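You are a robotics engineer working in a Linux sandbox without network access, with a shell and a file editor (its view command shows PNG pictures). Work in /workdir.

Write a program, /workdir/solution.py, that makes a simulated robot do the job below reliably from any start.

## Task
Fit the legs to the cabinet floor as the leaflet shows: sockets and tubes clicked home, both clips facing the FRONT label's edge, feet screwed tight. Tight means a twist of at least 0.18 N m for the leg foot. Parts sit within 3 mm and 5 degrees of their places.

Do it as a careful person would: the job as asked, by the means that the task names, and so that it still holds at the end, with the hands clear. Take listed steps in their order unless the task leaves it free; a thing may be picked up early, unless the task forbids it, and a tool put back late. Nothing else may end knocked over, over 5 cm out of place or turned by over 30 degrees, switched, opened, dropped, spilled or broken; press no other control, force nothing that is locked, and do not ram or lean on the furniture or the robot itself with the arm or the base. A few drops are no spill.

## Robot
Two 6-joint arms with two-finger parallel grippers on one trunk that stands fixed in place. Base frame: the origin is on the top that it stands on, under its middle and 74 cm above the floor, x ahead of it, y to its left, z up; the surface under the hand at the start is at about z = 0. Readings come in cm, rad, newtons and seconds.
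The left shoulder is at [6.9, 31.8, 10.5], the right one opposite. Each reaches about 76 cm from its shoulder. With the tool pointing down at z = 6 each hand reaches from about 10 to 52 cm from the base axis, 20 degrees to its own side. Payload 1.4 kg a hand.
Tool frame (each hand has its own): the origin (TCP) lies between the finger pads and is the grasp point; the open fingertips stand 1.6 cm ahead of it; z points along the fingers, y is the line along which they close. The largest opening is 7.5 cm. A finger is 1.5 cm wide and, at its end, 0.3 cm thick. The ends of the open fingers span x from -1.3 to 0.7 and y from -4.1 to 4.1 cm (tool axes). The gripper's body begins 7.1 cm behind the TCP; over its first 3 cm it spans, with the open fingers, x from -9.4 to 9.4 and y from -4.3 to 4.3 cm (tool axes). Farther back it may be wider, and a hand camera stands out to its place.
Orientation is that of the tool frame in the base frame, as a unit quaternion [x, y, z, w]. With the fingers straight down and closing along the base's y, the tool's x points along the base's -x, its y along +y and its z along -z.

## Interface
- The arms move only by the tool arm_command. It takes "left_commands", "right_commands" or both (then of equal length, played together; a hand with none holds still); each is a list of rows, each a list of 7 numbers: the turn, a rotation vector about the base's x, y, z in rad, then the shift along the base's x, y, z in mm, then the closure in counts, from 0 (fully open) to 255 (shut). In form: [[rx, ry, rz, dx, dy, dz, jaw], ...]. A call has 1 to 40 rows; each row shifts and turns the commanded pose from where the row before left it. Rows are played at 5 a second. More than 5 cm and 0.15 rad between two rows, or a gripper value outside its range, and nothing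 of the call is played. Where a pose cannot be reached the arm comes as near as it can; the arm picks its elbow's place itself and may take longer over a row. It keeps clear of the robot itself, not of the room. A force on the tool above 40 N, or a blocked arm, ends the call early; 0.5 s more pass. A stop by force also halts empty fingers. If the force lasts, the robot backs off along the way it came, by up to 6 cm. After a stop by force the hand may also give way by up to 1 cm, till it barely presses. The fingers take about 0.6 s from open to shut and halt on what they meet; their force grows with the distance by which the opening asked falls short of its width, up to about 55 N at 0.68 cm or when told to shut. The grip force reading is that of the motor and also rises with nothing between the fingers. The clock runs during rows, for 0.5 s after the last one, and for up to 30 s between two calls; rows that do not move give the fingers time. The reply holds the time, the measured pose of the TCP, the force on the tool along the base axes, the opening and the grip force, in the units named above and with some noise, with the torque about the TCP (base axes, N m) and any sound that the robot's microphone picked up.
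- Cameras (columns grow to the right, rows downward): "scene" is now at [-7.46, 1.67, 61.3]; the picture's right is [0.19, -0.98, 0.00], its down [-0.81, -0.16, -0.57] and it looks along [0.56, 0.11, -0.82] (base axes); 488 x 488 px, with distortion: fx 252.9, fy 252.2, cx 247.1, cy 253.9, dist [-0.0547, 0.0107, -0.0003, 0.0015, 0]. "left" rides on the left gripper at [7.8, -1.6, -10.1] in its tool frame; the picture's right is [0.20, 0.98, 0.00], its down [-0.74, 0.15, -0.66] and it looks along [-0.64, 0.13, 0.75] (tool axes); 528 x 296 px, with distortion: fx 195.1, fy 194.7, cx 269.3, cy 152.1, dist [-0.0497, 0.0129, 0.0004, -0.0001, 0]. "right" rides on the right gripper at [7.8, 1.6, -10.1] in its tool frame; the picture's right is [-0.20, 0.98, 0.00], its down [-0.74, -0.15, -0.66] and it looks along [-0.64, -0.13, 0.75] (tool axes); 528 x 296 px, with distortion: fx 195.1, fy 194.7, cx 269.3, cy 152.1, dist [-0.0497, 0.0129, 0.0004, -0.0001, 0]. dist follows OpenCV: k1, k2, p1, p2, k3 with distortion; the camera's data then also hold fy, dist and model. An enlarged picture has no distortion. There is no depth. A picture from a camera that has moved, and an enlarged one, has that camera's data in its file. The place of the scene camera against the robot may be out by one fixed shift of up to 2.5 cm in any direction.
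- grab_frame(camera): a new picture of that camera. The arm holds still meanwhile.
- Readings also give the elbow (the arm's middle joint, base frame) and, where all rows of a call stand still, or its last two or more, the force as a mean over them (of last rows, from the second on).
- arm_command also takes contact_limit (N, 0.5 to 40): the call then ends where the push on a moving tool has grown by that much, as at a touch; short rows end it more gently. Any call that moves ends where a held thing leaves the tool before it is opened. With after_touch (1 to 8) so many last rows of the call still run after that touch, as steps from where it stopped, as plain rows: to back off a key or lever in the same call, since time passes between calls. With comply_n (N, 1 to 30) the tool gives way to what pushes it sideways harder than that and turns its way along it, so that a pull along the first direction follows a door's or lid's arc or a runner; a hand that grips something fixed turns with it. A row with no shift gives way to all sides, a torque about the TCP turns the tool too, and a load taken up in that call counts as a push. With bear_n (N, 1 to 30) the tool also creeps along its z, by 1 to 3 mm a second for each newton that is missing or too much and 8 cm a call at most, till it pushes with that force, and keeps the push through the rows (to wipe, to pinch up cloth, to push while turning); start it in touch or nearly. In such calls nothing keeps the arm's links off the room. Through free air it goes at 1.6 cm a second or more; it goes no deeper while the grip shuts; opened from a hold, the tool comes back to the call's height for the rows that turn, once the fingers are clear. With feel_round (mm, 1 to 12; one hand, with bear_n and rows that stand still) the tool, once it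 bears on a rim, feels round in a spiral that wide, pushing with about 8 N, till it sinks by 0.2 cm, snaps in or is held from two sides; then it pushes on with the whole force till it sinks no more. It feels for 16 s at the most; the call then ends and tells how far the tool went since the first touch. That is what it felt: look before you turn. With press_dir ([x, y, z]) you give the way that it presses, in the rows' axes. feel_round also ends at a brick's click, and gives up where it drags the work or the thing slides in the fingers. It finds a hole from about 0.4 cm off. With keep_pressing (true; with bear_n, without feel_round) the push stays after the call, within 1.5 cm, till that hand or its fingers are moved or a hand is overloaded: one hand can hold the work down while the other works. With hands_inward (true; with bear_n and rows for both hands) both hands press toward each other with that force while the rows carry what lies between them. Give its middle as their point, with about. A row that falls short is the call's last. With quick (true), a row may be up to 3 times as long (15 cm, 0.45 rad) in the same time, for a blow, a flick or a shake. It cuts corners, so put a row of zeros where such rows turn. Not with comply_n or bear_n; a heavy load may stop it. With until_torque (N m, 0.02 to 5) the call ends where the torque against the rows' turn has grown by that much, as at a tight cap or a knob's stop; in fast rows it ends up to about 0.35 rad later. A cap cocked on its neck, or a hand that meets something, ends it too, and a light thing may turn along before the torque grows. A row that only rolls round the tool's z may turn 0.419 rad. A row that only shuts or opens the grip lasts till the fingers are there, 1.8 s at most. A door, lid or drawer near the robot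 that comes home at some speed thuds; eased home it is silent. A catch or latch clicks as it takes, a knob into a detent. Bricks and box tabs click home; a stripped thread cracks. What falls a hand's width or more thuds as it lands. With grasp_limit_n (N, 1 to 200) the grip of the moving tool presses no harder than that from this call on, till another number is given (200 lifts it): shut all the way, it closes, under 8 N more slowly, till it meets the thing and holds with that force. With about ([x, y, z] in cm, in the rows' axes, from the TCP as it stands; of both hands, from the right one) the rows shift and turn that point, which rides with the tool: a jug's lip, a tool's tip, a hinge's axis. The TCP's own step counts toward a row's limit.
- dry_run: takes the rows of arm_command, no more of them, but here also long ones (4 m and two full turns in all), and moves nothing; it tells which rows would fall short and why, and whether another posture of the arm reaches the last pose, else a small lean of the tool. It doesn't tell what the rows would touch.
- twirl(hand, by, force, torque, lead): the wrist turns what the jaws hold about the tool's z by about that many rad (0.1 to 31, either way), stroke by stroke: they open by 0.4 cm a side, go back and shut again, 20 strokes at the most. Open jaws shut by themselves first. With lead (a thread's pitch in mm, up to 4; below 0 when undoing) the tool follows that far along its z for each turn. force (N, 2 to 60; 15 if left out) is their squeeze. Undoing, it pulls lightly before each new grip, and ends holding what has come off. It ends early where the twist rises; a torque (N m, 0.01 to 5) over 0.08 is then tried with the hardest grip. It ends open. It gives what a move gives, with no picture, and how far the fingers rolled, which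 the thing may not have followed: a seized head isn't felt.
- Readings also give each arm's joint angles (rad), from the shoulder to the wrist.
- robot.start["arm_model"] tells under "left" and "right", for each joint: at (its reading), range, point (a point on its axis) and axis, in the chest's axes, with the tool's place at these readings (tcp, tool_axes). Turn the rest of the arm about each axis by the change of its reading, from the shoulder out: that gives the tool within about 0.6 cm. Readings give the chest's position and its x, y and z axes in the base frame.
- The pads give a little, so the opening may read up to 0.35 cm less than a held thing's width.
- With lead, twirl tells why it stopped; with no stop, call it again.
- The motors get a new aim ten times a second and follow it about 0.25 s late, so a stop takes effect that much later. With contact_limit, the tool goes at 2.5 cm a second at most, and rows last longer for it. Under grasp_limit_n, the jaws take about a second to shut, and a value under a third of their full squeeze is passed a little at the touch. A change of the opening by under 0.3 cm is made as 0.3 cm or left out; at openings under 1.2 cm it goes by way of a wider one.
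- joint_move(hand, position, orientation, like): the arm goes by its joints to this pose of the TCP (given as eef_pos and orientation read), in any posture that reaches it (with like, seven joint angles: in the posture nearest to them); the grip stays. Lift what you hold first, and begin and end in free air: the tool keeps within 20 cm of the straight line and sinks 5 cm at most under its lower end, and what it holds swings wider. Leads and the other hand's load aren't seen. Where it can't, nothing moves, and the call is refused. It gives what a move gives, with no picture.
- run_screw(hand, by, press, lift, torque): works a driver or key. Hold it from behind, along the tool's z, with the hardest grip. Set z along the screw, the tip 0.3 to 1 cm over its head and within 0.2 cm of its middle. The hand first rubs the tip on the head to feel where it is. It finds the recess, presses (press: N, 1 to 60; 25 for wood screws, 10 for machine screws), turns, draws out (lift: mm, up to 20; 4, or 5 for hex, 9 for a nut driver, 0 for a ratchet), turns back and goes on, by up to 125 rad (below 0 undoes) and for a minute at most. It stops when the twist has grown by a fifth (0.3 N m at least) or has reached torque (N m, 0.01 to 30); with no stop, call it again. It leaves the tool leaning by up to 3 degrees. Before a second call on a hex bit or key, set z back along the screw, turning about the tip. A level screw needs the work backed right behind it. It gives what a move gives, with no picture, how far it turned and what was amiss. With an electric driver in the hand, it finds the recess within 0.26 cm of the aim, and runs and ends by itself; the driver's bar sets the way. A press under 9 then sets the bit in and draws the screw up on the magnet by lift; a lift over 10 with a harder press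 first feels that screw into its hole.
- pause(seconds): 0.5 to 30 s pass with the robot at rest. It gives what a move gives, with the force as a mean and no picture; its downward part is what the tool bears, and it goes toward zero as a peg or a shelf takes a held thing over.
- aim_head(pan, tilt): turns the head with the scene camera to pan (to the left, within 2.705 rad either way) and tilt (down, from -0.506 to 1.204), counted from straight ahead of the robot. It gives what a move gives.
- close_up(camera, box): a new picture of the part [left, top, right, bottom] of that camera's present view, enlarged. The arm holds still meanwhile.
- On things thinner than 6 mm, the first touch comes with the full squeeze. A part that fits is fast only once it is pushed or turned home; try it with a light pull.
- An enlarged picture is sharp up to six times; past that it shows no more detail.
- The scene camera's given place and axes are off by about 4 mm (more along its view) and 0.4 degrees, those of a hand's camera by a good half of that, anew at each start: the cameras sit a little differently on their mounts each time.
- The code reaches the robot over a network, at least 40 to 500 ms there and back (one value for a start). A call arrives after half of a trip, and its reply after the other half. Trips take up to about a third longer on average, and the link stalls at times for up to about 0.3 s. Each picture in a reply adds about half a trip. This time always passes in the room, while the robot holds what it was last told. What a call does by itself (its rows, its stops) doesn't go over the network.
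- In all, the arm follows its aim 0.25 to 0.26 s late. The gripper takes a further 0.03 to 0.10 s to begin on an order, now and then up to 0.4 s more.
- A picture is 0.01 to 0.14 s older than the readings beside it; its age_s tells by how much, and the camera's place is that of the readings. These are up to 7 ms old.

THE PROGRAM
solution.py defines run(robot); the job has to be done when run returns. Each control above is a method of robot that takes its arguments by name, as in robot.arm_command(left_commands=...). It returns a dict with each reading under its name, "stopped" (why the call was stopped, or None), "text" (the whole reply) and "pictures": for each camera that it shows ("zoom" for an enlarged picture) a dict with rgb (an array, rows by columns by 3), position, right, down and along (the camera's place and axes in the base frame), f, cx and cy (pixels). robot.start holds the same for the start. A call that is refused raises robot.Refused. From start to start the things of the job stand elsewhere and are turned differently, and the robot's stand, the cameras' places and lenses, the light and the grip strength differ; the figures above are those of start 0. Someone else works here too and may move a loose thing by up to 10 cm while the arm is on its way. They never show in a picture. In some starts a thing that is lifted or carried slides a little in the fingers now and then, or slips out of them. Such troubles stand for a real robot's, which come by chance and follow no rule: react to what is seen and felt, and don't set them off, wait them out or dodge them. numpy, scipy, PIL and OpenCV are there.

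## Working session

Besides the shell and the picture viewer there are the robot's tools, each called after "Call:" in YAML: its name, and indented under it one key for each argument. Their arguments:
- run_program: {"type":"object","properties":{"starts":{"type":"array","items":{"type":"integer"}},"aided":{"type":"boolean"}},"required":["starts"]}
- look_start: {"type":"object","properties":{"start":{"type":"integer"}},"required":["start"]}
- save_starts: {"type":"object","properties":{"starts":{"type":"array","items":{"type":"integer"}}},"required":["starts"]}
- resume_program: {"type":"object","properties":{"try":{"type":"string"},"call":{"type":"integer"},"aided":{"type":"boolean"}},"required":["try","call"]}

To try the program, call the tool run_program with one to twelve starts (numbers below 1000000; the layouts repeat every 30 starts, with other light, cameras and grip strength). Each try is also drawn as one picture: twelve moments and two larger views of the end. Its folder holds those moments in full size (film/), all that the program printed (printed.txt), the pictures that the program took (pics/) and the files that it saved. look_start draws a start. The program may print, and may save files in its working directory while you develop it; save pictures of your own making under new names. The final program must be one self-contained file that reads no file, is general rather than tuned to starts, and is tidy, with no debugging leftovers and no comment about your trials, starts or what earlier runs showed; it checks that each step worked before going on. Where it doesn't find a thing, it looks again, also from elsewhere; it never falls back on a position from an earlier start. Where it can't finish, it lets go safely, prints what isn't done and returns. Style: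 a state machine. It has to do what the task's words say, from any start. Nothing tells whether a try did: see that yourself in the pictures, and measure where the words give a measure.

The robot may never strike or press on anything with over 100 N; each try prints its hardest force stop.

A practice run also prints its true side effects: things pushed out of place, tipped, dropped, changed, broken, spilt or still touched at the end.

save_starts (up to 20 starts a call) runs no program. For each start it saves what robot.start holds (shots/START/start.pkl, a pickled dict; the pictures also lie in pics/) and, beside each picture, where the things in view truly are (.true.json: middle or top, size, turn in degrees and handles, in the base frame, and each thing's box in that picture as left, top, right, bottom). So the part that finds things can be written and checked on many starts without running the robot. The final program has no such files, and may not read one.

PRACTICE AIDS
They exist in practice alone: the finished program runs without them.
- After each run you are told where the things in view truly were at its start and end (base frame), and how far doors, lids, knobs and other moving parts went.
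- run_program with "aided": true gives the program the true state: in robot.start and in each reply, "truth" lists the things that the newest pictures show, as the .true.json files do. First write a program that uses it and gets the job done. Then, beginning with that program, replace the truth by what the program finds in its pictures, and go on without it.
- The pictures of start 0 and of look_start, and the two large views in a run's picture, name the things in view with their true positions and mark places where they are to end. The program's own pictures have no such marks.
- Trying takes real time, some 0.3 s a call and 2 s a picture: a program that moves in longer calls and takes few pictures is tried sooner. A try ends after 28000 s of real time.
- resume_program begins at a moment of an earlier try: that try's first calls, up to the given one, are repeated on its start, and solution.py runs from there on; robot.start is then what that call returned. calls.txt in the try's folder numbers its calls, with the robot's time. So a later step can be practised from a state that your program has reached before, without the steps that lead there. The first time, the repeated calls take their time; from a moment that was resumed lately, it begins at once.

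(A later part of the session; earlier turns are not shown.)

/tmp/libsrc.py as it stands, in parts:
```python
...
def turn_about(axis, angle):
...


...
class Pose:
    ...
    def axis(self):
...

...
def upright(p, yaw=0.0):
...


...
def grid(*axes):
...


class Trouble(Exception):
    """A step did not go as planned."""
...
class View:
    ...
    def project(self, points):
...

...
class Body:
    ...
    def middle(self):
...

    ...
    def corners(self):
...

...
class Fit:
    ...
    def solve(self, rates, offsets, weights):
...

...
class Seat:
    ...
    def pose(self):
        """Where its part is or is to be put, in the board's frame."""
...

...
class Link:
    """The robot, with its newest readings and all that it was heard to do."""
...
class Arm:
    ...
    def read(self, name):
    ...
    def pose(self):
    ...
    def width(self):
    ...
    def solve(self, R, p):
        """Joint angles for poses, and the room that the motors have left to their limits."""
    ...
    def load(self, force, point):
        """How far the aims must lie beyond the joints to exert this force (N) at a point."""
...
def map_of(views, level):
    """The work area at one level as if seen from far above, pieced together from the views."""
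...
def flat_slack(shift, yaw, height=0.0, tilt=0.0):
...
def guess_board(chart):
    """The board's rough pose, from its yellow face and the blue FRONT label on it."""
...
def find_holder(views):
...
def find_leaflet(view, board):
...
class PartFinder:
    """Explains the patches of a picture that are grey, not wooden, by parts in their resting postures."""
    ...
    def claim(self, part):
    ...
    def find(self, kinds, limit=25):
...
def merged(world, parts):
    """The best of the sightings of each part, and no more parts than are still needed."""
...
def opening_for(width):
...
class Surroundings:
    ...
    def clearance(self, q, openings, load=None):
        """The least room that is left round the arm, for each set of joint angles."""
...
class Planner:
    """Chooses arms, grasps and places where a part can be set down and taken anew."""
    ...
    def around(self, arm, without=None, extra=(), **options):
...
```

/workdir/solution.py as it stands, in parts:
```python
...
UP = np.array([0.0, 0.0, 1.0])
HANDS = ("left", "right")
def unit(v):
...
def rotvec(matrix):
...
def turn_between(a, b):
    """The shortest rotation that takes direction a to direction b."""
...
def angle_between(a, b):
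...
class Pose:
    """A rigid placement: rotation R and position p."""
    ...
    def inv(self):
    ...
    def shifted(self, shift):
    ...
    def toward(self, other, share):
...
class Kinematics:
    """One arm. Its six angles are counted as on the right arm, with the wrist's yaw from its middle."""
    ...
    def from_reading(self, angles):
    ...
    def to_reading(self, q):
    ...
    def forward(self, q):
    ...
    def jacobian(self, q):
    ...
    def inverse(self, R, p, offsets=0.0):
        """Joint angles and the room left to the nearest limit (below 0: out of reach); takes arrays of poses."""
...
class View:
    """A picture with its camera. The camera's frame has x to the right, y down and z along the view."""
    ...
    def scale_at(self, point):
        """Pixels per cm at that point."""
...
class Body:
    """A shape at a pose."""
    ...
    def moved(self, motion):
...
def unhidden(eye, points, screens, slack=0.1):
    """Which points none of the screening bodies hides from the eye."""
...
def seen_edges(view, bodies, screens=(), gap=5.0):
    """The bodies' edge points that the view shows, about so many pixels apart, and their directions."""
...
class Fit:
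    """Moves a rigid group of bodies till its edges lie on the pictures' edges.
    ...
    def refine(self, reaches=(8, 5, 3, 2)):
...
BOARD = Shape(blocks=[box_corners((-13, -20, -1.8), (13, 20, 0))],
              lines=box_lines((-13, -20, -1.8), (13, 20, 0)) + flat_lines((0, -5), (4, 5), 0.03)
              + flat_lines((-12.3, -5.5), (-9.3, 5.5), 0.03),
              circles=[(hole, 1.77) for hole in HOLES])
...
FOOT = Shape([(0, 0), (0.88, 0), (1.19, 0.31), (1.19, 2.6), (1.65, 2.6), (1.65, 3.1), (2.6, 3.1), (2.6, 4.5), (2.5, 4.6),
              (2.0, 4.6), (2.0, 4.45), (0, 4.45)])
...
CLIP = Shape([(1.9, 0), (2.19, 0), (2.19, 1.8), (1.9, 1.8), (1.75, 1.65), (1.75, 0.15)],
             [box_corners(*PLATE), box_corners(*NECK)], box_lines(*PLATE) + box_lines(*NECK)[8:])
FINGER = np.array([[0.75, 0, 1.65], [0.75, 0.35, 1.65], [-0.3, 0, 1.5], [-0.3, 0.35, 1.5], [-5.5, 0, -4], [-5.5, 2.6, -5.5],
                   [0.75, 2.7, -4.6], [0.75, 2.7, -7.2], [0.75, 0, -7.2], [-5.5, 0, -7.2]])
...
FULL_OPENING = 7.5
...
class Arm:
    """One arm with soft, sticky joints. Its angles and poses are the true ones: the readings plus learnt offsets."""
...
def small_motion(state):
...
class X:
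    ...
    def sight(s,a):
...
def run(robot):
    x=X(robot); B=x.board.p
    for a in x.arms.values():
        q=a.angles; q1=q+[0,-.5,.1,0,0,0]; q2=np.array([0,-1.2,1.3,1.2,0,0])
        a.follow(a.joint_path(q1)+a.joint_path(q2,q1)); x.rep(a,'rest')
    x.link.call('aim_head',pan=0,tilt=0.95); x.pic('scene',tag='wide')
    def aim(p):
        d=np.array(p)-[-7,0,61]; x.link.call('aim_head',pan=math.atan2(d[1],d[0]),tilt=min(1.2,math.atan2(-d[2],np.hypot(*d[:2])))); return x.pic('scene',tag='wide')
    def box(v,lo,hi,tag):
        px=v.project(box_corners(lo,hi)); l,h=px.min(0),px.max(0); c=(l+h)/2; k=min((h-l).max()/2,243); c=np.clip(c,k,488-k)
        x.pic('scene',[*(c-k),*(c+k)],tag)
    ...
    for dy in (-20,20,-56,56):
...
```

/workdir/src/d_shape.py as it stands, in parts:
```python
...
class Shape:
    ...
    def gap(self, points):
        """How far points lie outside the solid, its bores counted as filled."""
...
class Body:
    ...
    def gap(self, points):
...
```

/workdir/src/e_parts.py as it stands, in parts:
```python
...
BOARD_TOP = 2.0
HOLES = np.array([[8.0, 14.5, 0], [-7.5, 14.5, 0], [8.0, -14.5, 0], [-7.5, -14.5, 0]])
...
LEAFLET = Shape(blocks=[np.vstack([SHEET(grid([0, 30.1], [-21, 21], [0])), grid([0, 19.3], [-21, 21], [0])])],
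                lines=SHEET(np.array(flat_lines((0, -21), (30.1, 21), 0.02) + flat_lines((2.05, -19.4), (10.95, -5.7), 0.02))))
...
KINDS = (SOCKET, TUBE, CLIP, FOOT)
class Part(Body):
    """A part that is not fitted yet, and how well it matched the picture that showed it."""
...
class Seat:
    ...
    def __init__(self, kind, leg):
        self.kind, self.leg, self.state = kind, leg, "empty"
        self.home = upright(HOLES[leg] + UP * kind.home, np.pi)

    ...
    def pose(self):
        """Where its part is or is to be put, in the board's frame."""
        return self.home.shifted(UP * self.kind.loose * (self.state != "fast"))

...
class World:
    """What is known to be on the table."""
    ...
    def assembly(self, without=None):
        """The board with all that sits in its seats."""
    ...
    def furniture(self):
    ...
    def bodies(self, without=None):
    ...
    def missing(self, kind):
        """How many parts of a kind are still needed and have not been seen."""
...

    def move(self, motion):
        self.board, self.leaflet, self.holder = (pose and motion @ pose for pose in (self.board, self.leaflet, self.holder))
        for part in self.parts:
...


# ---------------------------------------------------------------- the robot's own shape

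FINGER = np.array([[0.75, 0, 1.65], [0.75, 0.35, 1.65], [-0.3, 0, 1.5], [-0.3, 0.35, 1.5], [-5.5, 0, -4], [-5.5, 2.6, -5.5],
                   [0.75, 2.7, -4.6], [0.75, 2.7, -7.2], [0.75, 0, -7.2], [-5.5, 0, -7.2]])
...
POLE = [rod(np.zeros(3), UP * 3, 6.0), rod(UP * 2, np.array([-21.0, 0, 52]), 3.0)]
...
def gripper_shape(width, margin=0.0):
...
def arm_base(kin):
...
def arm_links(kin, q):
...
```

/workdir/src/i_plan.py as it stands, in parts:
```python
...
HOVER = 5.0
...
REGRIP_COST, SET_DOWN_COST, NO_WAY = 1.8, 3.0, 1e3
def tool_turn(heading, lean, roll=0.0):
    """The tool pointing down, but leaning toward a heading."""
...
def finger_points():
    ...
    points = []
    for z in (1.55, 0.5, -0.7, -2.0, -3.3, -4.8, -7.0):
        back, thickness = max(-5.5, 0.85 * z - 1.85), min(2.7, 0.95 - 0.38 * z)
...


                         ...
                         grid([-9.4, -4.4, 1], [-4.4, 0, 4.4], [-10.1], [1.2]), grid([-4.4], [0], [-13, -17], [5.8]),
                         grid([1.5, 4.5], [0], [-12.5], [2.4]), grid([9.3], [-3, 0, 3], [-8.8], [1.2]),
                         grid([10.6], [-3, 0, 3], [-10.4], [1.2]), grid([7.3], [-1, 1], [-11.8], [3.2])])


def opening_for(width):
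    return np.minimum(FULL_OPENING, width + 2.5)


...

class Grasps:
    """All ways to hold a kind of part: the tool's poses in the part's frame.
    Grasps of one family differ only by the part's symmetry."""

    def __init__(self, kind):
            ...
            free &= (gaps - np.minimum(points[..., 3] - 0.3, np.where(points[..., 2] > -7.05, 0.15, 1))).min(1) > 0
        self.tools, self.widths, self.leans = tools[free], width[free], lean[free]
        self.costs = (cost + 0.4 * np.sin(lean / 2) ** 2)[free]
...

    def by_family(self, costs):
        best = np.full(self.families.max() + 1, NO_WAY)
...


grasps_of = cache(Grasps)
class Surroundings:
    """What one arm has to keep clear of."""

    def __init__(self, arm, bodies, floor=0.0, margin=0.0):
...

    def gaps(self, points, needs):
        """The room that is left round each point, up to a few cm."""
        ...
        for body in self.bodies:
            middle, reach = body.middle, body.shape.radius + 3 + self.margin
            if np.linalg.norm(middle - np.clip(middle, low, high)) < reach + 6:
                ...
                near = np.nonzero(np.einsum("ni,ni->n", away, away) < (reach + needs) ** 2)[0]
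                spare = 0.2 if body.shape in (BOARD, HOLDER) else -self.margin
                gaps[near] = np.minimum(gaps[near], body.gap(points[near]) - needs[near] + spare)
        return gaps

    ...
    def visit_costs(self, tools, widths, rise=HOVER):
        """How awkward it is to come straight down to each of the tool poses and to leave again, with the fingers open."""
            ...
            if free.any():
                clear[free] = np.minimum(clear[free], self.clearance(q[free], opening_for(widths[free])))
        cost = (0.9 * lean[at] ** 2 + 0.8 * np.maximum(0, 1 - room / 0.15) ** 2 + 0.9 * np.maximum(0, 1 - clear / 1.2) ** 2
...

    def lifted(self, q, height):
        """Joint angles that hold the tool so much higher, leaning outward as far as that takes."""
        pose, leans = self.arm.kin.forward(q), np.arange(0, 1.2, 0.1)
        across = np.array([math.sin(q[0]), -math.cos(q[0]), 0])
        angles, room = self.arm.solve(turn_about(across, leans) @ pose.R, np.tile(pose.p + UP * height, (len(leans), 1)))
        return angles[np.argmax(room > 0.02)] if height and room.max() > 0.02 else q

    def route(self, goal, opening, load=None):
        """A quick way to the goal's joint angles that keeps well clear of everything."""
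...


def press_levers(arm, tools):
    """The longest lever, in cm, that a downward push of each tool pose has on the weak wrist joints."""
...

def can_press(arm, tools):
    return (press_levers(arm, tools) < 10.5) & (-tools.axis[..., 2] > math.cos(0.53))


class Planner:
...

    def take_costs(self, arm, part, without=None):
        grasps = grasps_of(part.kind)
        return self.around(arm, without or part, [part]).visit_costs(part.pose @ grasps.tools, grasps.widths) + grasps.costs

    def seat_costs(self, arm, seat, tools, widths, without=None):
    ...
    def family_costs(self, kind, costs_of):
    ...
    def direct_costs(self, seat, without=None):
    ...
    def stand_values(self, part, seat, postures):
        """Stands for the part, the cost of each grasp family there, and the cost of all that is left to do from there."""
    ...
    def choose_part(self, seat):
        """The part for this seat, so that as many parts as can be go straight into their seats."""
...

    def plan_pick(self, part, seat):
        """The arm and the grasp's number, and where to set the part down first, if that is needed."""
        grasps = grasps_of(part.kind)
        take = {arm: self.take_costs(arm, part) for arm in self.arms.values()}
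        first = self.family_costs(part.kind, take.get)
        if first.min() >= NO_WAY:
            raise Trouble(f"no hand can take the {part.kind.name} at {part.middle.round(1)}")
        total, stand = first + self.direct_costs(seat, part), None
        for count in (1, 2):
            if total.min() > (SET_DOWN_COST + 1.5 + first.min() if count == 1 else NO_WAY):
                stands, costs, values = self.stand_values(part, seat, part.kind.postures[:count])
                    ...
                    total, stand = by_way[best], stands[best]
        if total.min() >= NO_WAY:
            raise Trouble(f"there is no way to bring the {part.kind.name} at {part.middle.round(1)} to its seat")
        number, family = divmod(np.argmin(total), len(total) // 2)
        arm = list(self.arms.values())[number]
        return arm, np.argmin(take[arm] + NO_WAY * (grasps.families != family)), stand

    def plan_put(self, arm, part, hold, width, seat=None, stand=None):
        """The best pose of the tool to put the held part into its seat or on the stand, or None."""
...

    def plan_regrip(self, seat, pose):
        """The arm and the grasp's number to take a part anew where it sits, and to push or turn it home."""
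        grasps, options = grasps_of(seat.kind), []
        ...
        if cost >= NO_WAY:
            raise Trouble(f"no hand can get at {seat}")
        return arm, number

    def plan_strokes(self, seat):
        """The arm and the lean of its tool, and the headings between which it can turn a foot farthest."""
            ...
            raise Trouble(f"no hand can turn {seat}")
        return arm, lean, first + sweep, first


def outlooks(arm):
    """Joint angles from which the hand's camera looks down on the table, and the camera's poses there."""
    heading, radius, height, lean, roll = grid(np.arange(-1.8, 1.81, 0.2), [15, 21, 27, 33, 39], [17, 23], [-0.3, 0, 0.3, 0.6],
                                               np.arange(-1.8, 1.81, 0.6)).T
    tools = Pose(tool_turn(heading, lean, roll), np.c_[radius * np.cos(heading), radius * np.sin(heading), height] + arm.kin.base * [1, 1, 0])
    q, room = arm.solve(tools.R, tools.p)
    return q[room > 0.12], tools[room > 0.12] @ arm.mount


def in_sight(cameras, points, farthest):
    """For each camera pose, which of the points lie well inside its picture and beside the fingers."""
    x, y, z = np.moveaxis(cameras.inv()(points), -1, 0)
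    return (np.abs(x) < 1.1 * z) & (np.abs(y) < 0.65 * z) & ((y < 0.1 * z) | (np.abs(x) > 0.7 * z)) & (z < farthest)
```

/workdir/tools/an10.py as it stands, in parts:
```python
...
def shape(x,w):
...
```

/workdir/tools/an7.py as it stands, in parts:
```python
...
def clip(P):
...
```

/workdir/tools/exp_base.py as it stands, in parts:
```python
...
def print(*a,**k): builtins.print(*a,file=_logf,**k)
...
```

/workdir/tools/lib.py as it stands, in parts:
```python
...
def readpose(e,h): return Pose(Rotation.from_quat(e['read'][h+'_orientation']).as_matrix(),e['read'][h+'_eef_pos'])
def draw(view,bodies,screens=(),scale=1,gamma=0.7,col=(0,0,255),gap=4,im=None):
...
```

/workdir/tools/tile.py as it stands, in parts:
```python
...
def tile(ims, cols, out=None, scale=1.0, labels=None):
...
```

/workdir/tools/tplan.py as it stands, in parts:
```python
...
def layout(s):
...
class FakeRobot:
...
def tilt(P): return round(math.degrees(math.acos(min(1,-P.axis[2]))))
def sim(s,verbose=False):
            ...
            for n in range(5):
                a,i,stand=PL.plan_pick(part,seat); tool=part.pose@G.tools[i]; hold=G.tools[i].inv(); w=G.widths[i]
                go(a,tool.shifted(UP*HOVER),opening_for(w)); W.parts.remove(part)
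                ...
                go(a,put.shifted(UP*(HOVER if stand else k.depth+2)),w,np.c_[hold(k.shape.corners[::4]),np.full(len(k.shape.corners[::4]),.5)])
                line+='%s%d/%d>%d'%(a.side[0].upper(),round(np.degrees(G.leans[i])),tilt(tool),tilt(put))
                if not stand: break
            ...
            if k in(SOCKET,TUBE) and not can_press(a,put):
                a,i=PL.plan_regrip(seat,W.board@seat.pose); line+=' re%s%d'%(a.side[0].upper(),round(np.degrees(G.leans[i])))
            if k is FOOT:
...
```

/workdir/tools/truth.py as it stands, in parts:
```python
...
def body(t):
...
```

```bash
cd /workdir/tools && cat > an12.py <<'EOF'
from tplan import *
s=12; W=layout(s); link=Link(FakeRobot(s)); arms={h:Arm(link,h) for h in HANDS}; PL=Planner(W,arms); a=arms['left']
W.parts=[p for p in W.parts if p.kind in(CLIP,FOOT)]
for st in W.seats[:8]: st.state='fast'
part=[p for p in W.parts if p.middle[0]>55 and p.kind is CLIP][0]; G=grasps_of(CLIP); print(part.pose.p,np.degrees(part.pose.yaw))
for lf in ((49.3,21),(51,21.7)):
    W.leaflet=upright([*lf,0]); T=part.pose@G.tools; S=PL.around(a,part,[part])
    room=np.min([a.solve(T.R,T.p+UP*h)[1] for h in(0,5)],0); at=np.nonzero((room>0.03)&(T.axis[:,2]<-.58))[0]
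    cl=np.array([S.clearance(a.solve(T.R[at],T.p[at]+UP*h)[0],opening_for(G.widths[at])) for h in (0,2.5,5)]).T
    for k in np.argsort(-cl.min(1))[:6]: print(lf,np.degrees(G.leans[at[k]]).round(),G.widths[at[k]],T.axis[at[k]].round(2),cl[k],room[at[k]].round(2))
EOF
python3 an12.py
```

```text
[55.591 47.756  0.   ] 19.0
(49.3, 21) 52.0 4.38 [ 0.77 -0.15 -0.62] [-0.95  -0.549 -0.026] 0.54
(49.3, 21) 44.0 4.38 [ 0.68 -0.13 -0.72] [-1.224 -0.7   -0.251] 0.44
(49.3, 21) 44.0 4.38 [ 0.68 -0.13 -0.72] [-1.224 -0.841 -0.7  ] 0.46
(49.3, 21) 52.0 4.38 [ 0.79  0.05 -0.62] [-1.365 -0.827 -0.57 ] 0.59
(49.3, 21) 44.0 4.38 [ 0.69  0.05 -0.72] [-1.395 -1.238 -0.605] 0.49
(49.3, 21) 36.0 4.38 [ 0.59  0.04 -0.81] [-1.406 -1.266 -1.09 ] 0.38
(51, 21.7) 52.0 4.38 [ 0.77 -0.15 -0.62] [-0.95  -0.309 -0.186] 0.54
(51, 21.7) 44.0 4.38 [ 0.68 -0.13 -0.72] [-1.156 -0.832 -0.263] 0.44
(51, 21.7) 52.0 4.38 [ 0.79  0.05 -0.62] [-1.347 -0.802 -0.296] 0.59
(51, 21.7) 44.0 4.38 [ 0.68 -0.13 -0.72] [-1.4   -0.832 -0.263] 0.46
(51, 21.7) 44.0 4.38 [ 0.69  0.05 -0.72] [-1.433 -1.215 -0.61 ] 0.49
(51, 21.7) 36.0 4.38 [ 0.58 -0.11 -0.81] [-1.547 -0.933 -0.32 ] 0.33
```

```bash
cd /workdir/tools && cat > an12.py <<'EOF'
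from truth import *
ims=[]
for s,k in ((2,4),(17,4),(15,4)):
    V,T,board,f=load(s); tag,v,e=[x for x in V if x[0]=='tile'][k]; P=readpose(e,'right')
    if s!=2: v=[x for x in V if x[0]=='wide'][-2][1]
    sc=1.3 if s==2 else 2.5
    im=draw(v,[],scale=sc)
    for side in(-1,1):
        F=(FINGER+[0,3.75,0])*[1,side,1]; px=(v.project(P(F))+.5)*sc
        for a,b in ((0,1),(0,2),(1,3),(2,3),(2,4),(3,5),(4,5),(1,6),(6,7),(0,8),(7,8),(8,9),(4,9),(5,7)): cv2.line(im,tuple(px[a].astype(int)),tuple(px[b].astype(int)),(0,0,255),1)
    for u in (v.project(P(BODY_POINTS[:,:3]))+.5)*sc: cv2.circle(im,tuple(u.astype(int)),2,(0,255,0),-1)
    c=(v.project(P([-2,0,-6]))*sc).astype(int); print(c,P.inv()(v.pose.p))
    ims.append(im if s==2 else im[max(0,c[1]-310):c[1]+310,max(0,c[0]-300):c[0]+300])
tile(ims,3,'../view/a.png')
EOF
python3 an12.py
```

```text
[308 177] [-21.639  21.518  -9.56 ]
[633 634] [-21.269  21.557 -10.647]
[659 668] [-20.453  19.325  -7.955]
```

View /workdir/view/a.png

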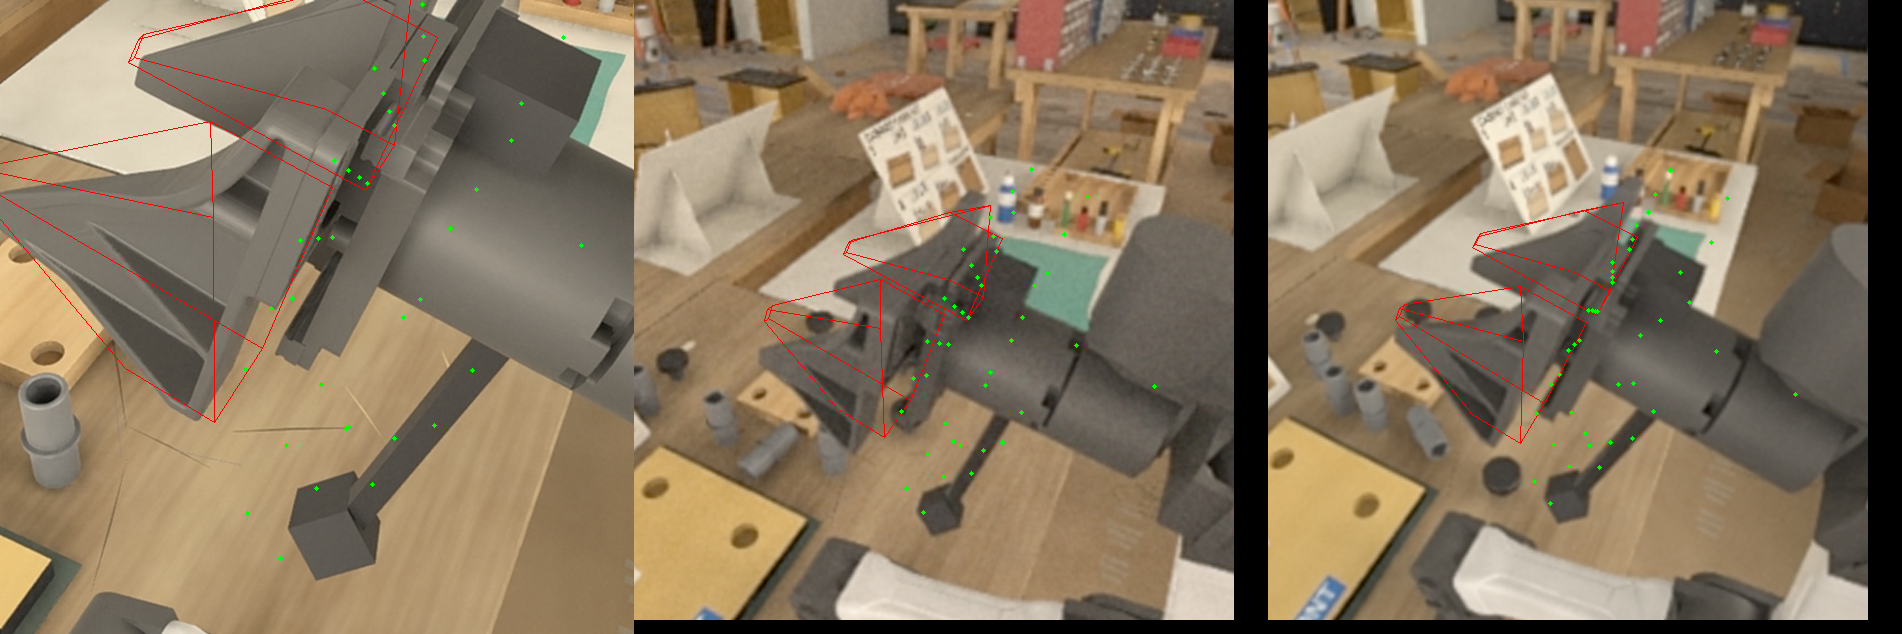

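```bash
cd /workdir && python3 - <<'EOF'
p='src/i_plan.py'; s=open(p).read()
s=s.replace("-3.3, -4.8, -7.0):","-3.3, -4.6, -6.0):")
s=s.replace('''grid([1.5, 4.5], [0], [-12.5], [2.4]), grid([9.3], [-3, 0, 3], [-8.8], [1.2]),
                         grid([10.6], [-3, 0, 3], [-10.4], [1.2]), grid([7.3], [-1, 1], [-11.8], [3.2])])''','''grid([1.5, 4.5], [0], [-12.0], [2.4]), grid([8.2], [-1.4, 1.4], [-10.5], [2.8])])''')
s=s.replace('''def opening_for(width):
    return np.minimum(FULL_OPENING, width + 2.5)
''','''def opening_for(width, cramped=False):
    return np.minimum(FULL_OPENING, width + (1.4 if cramped else 2.5))
''')
s=s.replace('''    """What one arm has to keep clear of."""
''','''    """What one arm has to keep clear of. A margin below 0 lets it work in cramped places."""
''')
s=s.replace("middle, reach = body.middle, body.shape.radius + 3 + self.margin","middle, reach = body.middle, body.shape.radius + 3 + max(0, self.margin)")
s=s.replace('''                spare = 0.2 if body.shape in (BOARD, HOLDER) else -self.margin
                gaps[near] = np.minimum(gaps[near], body.gap(points[near]) - needs[near] + spare)
''','''                margin = -0.2 if body.shape in (BOARD, HOLDER) else self.margin
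                kept = np.maximum(needs[near] + margin, -0.3 if body.shape is LEAFLET else 0.1)
                gaps[near] = np.minimum(gaps[near], body.gap(points[near]) - kept)
''')
s=s.replace("opening_for(widths[free])))","opening_for(widths[free], self.margin < 0)))")
s=s.replace('''    def take_costs(self, arm, part, without=None):
        grasps = grasps_of(part.kind)
        return self.around(arm, without or part, [part]).visit_costs(part.pose @ grasps.tools, grasps.widths) + grasps.costs
''','''    def take_costs(self, arm, part, without=None, cramped=False):
        grasps, around = grasps_of(part.kind), self.around(arm, without or part, [part], margin=-1.2 * cramped)
        return around.visit_costs(part.pose @ grasps.tools, grasps.widths) + grasps.costs
''')
s=s.replace('''    def plan_pick(self, part, seat):
        """The arm and the grasp's number, and where to set the part down first, if that is needed."""
        grasps = grasps_of(part.kind)
        take = {arm: self.take_costs(arm, part) for arm in self.arms.values()}
        first = self.family_costs(part.kind, take.get)
        if first.min() >= NO_WAY:
            raise Trouble(f"no hand can take the {part.kind.name} at {part.middle.round(1)}")
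        total, stand = first + self.direct_costs(seat, part), None
        for count in (1, 2):
            if total.min() > (SET_DOWN_COST + 1.5 + first.min() if count == 1 else NO_WAY):''','''    def plan_pick(self, part, seat, cramped=False):
        """How to take the part for a seat, and where to set it down first, if that is needed."""
        grasps = grasps_of(part.kind)
        take = {arm: self.take_costs(arm, part, cramped=cramped) for arm in self.arms.values()}
        first = self.family_costs(part.kind, take.get)
        total, stand = first + self.direct_costs(seat, part), None
        for count in (1, 2):
            if first.min() < NO_WAY and total.min() > (SET_DOWN_COST + 1.5 + first.min() if count == 1 else NO_WAY):''')
s=s.replace('''        if total.min() >= NO_WAY:
            raise Trouble(f"there is no way to bring the {part.kind.name} at {part.middle.round(1)} to its seat")''','''        if total.min() >= NO_WAY and not cramped:
            return self.plan_pick(part, seat, True)
        if total.min() >= NO_WAY:
            raise Trouble(f"no hand can bring the {part.kind.name} at {part.middle.round(1)} to its seat")''')
s=s.replace("        return arm, np.argmin(take[arm] + NO_WAY * (grasps.families != family)), stand","        return grasps.take(arm, np.argmin(take[arm] + NO_WAY * (grasps.families != family)), cramped), stand")
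s=s.replace('''        """The arm and the grasp's number to take a part anew where it sits, and to push or turn it home."""''','''        """How to take a part anew where it sits, to push or turn it home."""''')
s=s.replace('''            raise Trouble(f"no hand can get at {seat}")
        return arm, number''','''            raise Trouble(f"no hand can get at {seat}")
        return grasps.take(arm, number)''')
s=s.replace('''class Grasps:
''','''class Take(NamedTuple):
    """How an arm takes a part: the tool's pose in the part's frame, the width held, and the opening to come with."""
    arm: Arm
    tool: Pose
    width: float
    opening: float


class Grasps:
''')
s=s.replace('''    def by_family(self, costs):''','''    def take(self, arm, number, cramped=False):
        return Take(arm, self.tools[number], self.widths[number], opening_for(self.widths[number], cramped))

    def by_family(self, costs):''')
s=s.replace("self.tools, self.widths, self.leans = tools[free], width[free], lean[free]","self.tools, self.widths = tools[free], width[free]")
open(p,'w').write(s)
p='tools/tplan.py'; s=open(p).read()
s=s.replace("a,i,stand=PL.plan_pick(part,seat); tool=part.pose@G.tools[i]; hold=G.tools[i].inv(); w=G.widths[i]","tk,stand=PL.plan_pick(part,seat); a=tk.arm; tool=part.pose@tk.tool; hold=tk.tool.inv(); w=tk.width")
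s=s.replace("round(np.degrees(G.leans[i])),tilt(tool)","tilt(tk.tool),tilt(tool)").replace("a,i=PL.plan_regrip(seat,W.board@seat.pose); line+=' re%s%d'%(a.side[0].upper(),round(np.degrees(G.leans[i])))","tk=PL.plan_regrip(seat,W.board@seat.pose); line+=' re%s%d'%(tk.arm.side[0].upper(),tilt(tk.tool))")
open(p,'w').write(s)
EOF
cd tools; python3 tplan.py 12
```

```text
socket 1248 52 0.07
tube 2328 97 0.14
clip 531 531 0.13
foot 1440 60 0.06
12 [32. 21.] 11s rows 446
     L0/0>0 | L0/0>0 | L10/10>10 | L0/0>0
     L20/20>20 | L52/32>52 reL10 | R28/28>28 | R10/10>10
     L20/20>20 | L28/28>28@30,18 L0/0>0
     L20/20>20 sL0:4.1 | L10/10>10 sL0:4.3 | R36/36>36 sL12:2.5 | R20/20>20 sL0:4.2
```

```bash
cd /workdir/tools && cat > an12.py <<'EOF'
from lib import *
L=pickle.load(open('../runs/017_start2/log.pkl','rb'))
for e in L[4:7]: p=e['pic']; print(e['tag'],np.array(p['along']),np.array(p['position']),p['f'],p['cx'],p['cy'],p['rgb'].shape,e['read']['t'])
print([(e['tag'],e['read']['t']) for e in L]); print(L[0]['read']['text']); print([k for k in L[0]['read']])
L=pickle.load(open('../runs/013_start1/log.pkl','rb'))
for e in L[:5]: p=e['pic']; print(e['tag'],np.array(p['along']),p['f'],p['cx'],p['cy'],p['rgb'].shape,e['read']['t'])
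EOF
python3 an12.py; tail -5 ../runs/013_start1/calls.txt | cut -c1-300; ls ../runs/013_start1
```

```text
wide [ 0.455 -0.479 -0.751] [-9.42 -6.93 62.32] 225.5 247.1 253.9 (488, 488, 3) 15.4
tile [ 0.455 -0.479 -0.751] [-9.42 -6.93 62.32] 571.2 204.4 108.3 (488, 488, 3) 15.4
tile [ 0.455 -0.479 -0.751] [-9.42 -6.93 62.32] 698.8 409.2 269.7 (488, 488, 3) 15.4
[('wide', 12.2), ('wide', 13.7), ('board', 13.7), ('leaflet', 13.7), ('wide', 15.4), ('tile', 15.4), ('tile', 15.4), ('wide', 17.4), ('tile', 17.4), ('tile', 17.4), ('wide', 19.6), ('tile', 19.6), ('tile', 19.6), ('wide', 22.3), ('tile', 22.3), ('tile', 22.3)]
taken
['stopped', 'text', 't', 'left_eef_pos', 'left_orientation', 'left_ft_force', 'left_moment', 'left_width', 'left_finger_force', 'left_joint angles', 'left_elbow', 'right_eef_pos', 'right_orientation', 'right_ft_force', 'right_moment', 'right_width', 'right_finger_force', 'right_joint angles', 'right_elbow', 'chest position', 'chest axes', 'head pan, tilt', "left joints allow a turn about the tool's z of", "right joints allow a turn about the tool's z of", 'taken']
hoverleg foot [ 0.115 -0.684 -0.72 ] 195.1 269.3 152.1 (296, 528, 3) 212.1
hoverzleg foot [ 0.115 -0.684 -0.72 ] 383.6 268.0 248.4 (296, 528, 3) 212.1
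wfoot [ 0.488  0.501 -0.715] 195.1 269.3 152.1 (296, 528, 3) 236.1
zfoot [ 0.488  0.501 -0.715] 477.4 270.3 206.4 (296, 528, 3) 236.1
sfoot [ 0.488  0.501 -0.715] 347.0 267.7 233.7 (296, 528, 3) 236.1
154 259.0 s arm_command
155 260.3 s arm_command
156 261.7 s arm_command
157 263.2 s arm_command
158 263.6 s grab_frame
G.pkl
calls.txt
film
film.png
log.pkl
log.txt
pics
printed.txt
solution.py
```

```bash
cd /workdir && cat > src/f_arm.py <<'EOF'

# ---------------------------------------------------------------- driving the arms

JOINT_STIFFNESS = np.array([80.0, 80, 80, 10, 10, 10])
JOINT_DRAG = np.array([5, 19, 15, 14, 11, 13]) * 1e-3
STOWED_ANGLES = np.array([0, -1.2, 1.3, 0.4, 0, 0])
FULL_OPENING, FULL_GRIP = 7.5, 200


class Link:
    """The robot, with its newest readings and the sounds that it has heard."""

    def __init__(self, robot):
        self.robot, self.readings, self.sounds = robot, dict(robot.start), []

    def call(self, control, **arguments):
        try:
            reply = getattr(self.robot, control)(**arguments)
        except self.robot.Refused as refusal:
            raise Trouble(f"{control} was refused: {refusal}") from refusal
        self.readings.update(reply)
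        self.sounds += [line for line in reply["text"].splitlines() if line.startswith("heard")]
        return reply

    def picture(self, camera, box=None):
        if box is None:
            return View(self.call("grab_frame", camera=camera)["pictures"][camera])
        return View(self.call("close_up", camera=camera, box=[float(b) for b in box])["pictures"]["zoom"])

    def heard_snap(self):
        return any("snap" in sound or "click" in sound for sound in self.sounds)


def eased(count):
    """Shares of a way for so many rows, slow at both ends."""
    speed = np.minimum(np.minimum(np.arange(count) + 0.7, np.arange(count)[::-1] + 0.5), 2.5)
    return np.cumsum(speed) / speed.sum()


class Arm:
    """One arm with soft, sticky joints. Its angles and poses are the true ones: the readings plus learnt offsets."""

    def __init__(self, link, side):
        self.link, self.side = link, side
        start = link.robot.start
        self.kin = Kinematics(start["arm_model"][side], start["chest position"])
        self.rest_angles = np.array([0.9 * np.sign(self.kin.base[1]), -0.4, 1.6, 1.25, 0, 0])
        self.offsets, self.mount, self.mount_error = np.zeros(6), Pose(), Pose()
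        self.drag = np.array([-JOINT_DRAG, JOINT_DRAG])
        self.jaw = 255 * max(0.0, 1 - self.width / FULL_OPENING)
        self.aim = None

    def read(self, name):
        return self.link.readings[f"{self.side}_{name}"]

    @property
    def motor_angles(self):
        return self.kin.from_reading(self.read("joint angles"))

    @property
    def angles(self):
        return self.motor_angles + self.offsets

    @property
    def pose(self):
        return self.kin.forward(self.angles)

    @property
    def width(self):
        return self.read("width")

    def is_near(self, q):
        return np.abs(self.angles - q).max() < 0.2

    def solve(self, R, p):
        """Joint angles for poses, and the room that the motors have left to their limits."""
        return self.kin.inverse(R, p, self.offsets)

    def angles_for(self, pose, lean=0.08):
        """Joint angles for a pose; the tool leans outward by up to so much where it does not reach otherwise."""
        across = np.cross(unit((pose.p - self.kin.base) * [1, 1, 0]), UP)
        leans = np.linspace(0, lean, 17)
        q, room = self.solve(turn_about(across, leans) @ pose.R, np.tile(pose.p, (len(leans), 1)))
        if room.max() < -0.02:
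            raise Trouble(f"the {self.side} hand cannot reach {pose.p.round(1)}")
        return q[np.argmax(room >= min(0.01, room.max()))]

    def move_joints(self, q):
        pose = self.kin.forward(q)
        reply = self.link.call("joint_move", hand=self.side, position=pose.p.tolist(), like=self.kin.to_reading(q),
                               orientation=Rotation.from_matrix(pose.R).as_quat().tolist())
        self.aim = None if reply["stopped"] else q
        return reply

    def known_aim(self):
        """The motor angles that the arm is told to hold. After a stop they are set anew, to where it is."""
        if self.aim is None:
            here = np.clip(self.motor_angles, self.kin.low + 0.005, self.kin.high - 0.005)
            self.move_joints(here)
            self.aim = here
        return self.aim

    def play(self, aims, jaws=None, **options):
        """Sends motor angles, one set for each row, and returns the last reply."""
        rows, last = [], self.kin.forward(self.known_aim())
        for aim, jaw in zip(aims, [self.jaw] * len(aims) if jaws is None else jaws):
            self.aim, self.jaw = np.clip(aim, self.kin.low + 0.002, self.kin.high - 0.002), jaw
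            pose = self.kin.forward(self.aim)
            step = np.r_[rotvec(pose.R @ last.R.T), 10 * (pose.p - last.p)]
            pieces = max(1, math.ceil(max(np.linalg.norm(step[:3]) / 0.147, np.linalg.norm(step[3:]) / 49)))
            rows += [[*(step / pieces).tolist(), float(round(jaw))]] * pieces
            last = pose
        for first in range(0, len(rows), 40):
            reply = self.link.call("arm_command", **{f"{self.side}_commands": rows[first:first + 40]}, **options)
            if reply["stopped"]:
                self.aim = None
                break
        return reply

    def aims_along(self, path):
        """Motor aims that lead each joint by its drag, so that the arm truly follows the path."""
        lead, aims = np.clip(self.known_aim() - self.motor_angles, *self.drag), []
        for step, q in zip(np.diff(np.vstack([self.angles, path]), axis=0), path):
            lead = np.clip(lead + 14 * step, *self.drag)
            aims.append(q - self.offsets + lead)
        return aims

    def follow(self, path, opening=None):
        """Takes the arm along a path of joint angles through free air."""
        before, aims = self.angles, self.aims_along(path)
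        if opening is not None:
            self.jaw = jaw_for(opening)
        reply = self.play(aims + aims[-1:])
        if reply["stopped"]:
            raise Trouble(f"the {self.side} arm was stopped: {reply['stopped']}")
        ending = np.vstack([before, path])[-4:]
        self.learn_drag(ending[-1] - ending[0], before)

    def learn_drag(self, last_way, before):
        lag = self.aim - self.motor_angles
        for joint in np.nonzero((np.abs(last_way) > 0.004) & (np.abs(self.angles - before) > 0.003))[0]:
            side, usual = int(last_way[joint] > 0), JOINT_DRAG[joint] * np.sign(last_way[joint])
            seen = np.clip(lag[joint], usual - JOINT_DRAG[joint] * 0.7, usual + JOINT_DRAG[joint] * 0.7)
            self.drag[side, joint] += 0.25 * (seen - self.drag[side, joint])

    def straight_path(self, *goals, step=2.0):
        """Joint angles, one set for each row, along straight lines from the tool's pose through the goals."""
        path = []
        for start, goal in zip([self.pose, *goals], goals):
            length = max(np.linalg.norm(goal.p - start.p) / step, np.linalg.norm(rotvec(goal.R @ start.R.T)) / 0.12)
            path += [self.angles_for(start.toward(goal, share), 0.25) for share in eased(math.ceil(length + 1.2))]
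        return path

    def go_straight(self, *goals, step=2.0):
        self.follow(self.straight_path(*goals, step=step))

    def rows_through(self, corners, step=4.2):
        """Joint angles, one set for each row, along straight joint moves from corner to corner."""
        fine = np.vstack([np.linspace(a, b, 8, endpoint=False) for a, b in zip(corners, corners[1:])] + [corners[-1]])
        tools = self.kin.forward(fine)
        turns = np.linalg.norm(rotvec(tools.R[1:] @ tools.R[:-1].swapaxes(1, 2)), axis=1)
        rows = np.r_[0, np.cumsum(np.maximum(np.linalg.norm(np.diff(tools.p, axis=0), axis=1) / step, turns / 0.135) + 1e-6)]
        at = eased(math.ceil(rows[-1] + 2.2)) * rows[-1]
        return np.array([np.interp(at, rows, joint) for joint in fine.T]).T

    def settle(self, goal, within, tries=4):
        """Nudges the sticky joints till the tool is at the goal, and returns how far off it is."""
        target = self.angles_for(goal)
        for _ in range(tries):
            if np.linalg.norm(goal.p - self.pose.p) < within and np.abs(target - self.angles).max() < 0.02:
                break
            self.follow([self.angles + self.nudge(target - self.angles)])
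        return np.linalg.norm(goal.p - self.pose.p)

    def nudge(self, error):
        """The joint steps that mend an error, with as few of the joints moved as will do."""
        weighted = self.kin.jacobian(self.angles) * np.array([1, 1, 1, 6, 6, 6])[:, None]
        free = np.abs(error) > 0.002
        if not free.any():
            return error
        step = np.zeros(6)
        step[free] = np.linalg.lstsq(weighted[:, free], weighted @ error, rcond=None)[0]
        return step

    def strain(self, push, twist=0.0):
        """How far the aims must lie beyond the joints to push down (N) and to twist clockwise (N m)."""
        return -self.kin.jacobian(self.angles)[[2, 5]].T @ [push / 100, twist] / JOINT_STIFFNESS

    def bear(self, path, push, **options):
        """Follows a path in touch with something, pushing down on it."""
        strain = self.strain(push)
        aims = [aim + strain for aim in self.aims_along(path)]
        return self.play(aims + aims[-1:], **options)

    def exert(self, q, push, twist=0.0):
        aim = q - self.offsets + self.strain(push, twist)
        return self.play([(self.known_aim() + aim) / 2, aim, aim])

    def set_opening(self, width, rows=1, **options):
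        return self.play([self.known_aim()] * rows, np.linspace(self.jaw, jaw_for(width), rows + 1)[1:], **options)

    def grip(self, width, force=FULL_GRIP):
        self.set_opening(0, grasp_limit_n=force)
        if not self.holds(width):
            raise Trouble(f"the {self.side} hand closed to {self.width} cm, not to {width} cm")

    def holds(self, width):
        return self.jaw > 250 and abs(self.width - width + 0.05) < 0.45


def jaw_for(opening):
    return 255 * float(np.clip(1 - opening / FULL_OPENING, 0, 1))
EOF
cat > src/g_calib.py <<'EOF'

# ---------------------------------------------------------------- calibration

BOARD_SLACK = [5.0, 5.0, 0.1]
HEAD_SLACK = [1.2, 1.2, 1.2, 0, 0, 0, 0.3, 0.3, 0.5, 0.006, 0.006, 0.006]
ARM_SLACK = [0.011, 0.011, 0.011, 0.032, 0.032, 0.032, 0.25, 0.25, 0.3, 0.006, 0.006, 0.006]
SIGHTING_NOISE = np.array([0.06, 0.06, 0.06, 0.003, 0.003, 0.003])


class Calibration:
    """Finds the joints' offsets, the cameras' true places and the board's place from sightings of the board."""

    def __init__(self, eyes, board_guess):
        self.eyes, self.sightings = eyes, []
        self.guess = np.r_[board_guess.p[:2], board_guess.yaw]
        self.slack = np.array(BOARD_SLACK + HEAD_SLACK + ARM_SLACK * 2)
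        self.state = np.zeros(len(self.slack))

    def unpack(self, state):
        values = state * self.slack
        x, y, yaw = self.guess + values[:3]
        return upright([x, y, BOARD_TOP], yaw), dict(zip(("scene", *HANDS), values[3:].reshape(3, 2, 6)))

    @property
    def board(self):
        return self.unpack(self.state)[0]

    def add(self, camera, view, screens=()):
        """Takes in a picture, if it shows the board clearly."""
        view, arm = self.eyes.placed(camera, view), self.eyes.arms.get(camera)
        fit = Fit([view], [Body(BOARD, self.board)], view.pose, [1, 1, 1, 0.08, 0.08, 0.08], screens)
        fit.search(40, [[0, 0, 0, 0, 0, roll] for roll in np.arange(-0.12, 0.121, 0.03)], count=4)
        if fit.match < 0.65 or fit.count < 60:
            return False
        weights = np.linalg.cholesky(np.linalg.inv(fit.spread + np.diag(SIGHTING_NOISE ** 2))).T
        self.sightings.append((camera, arm.motor_angles if arm else view.told, view.pose.inv() @ fit.motion @ self.board, weights))
        self.solve()
        return True

    def residuals(self, state):
        (board, errors), terms = self.unpack(state), [state]
        for camera, told, board_in_camera, weights in self.sightings:
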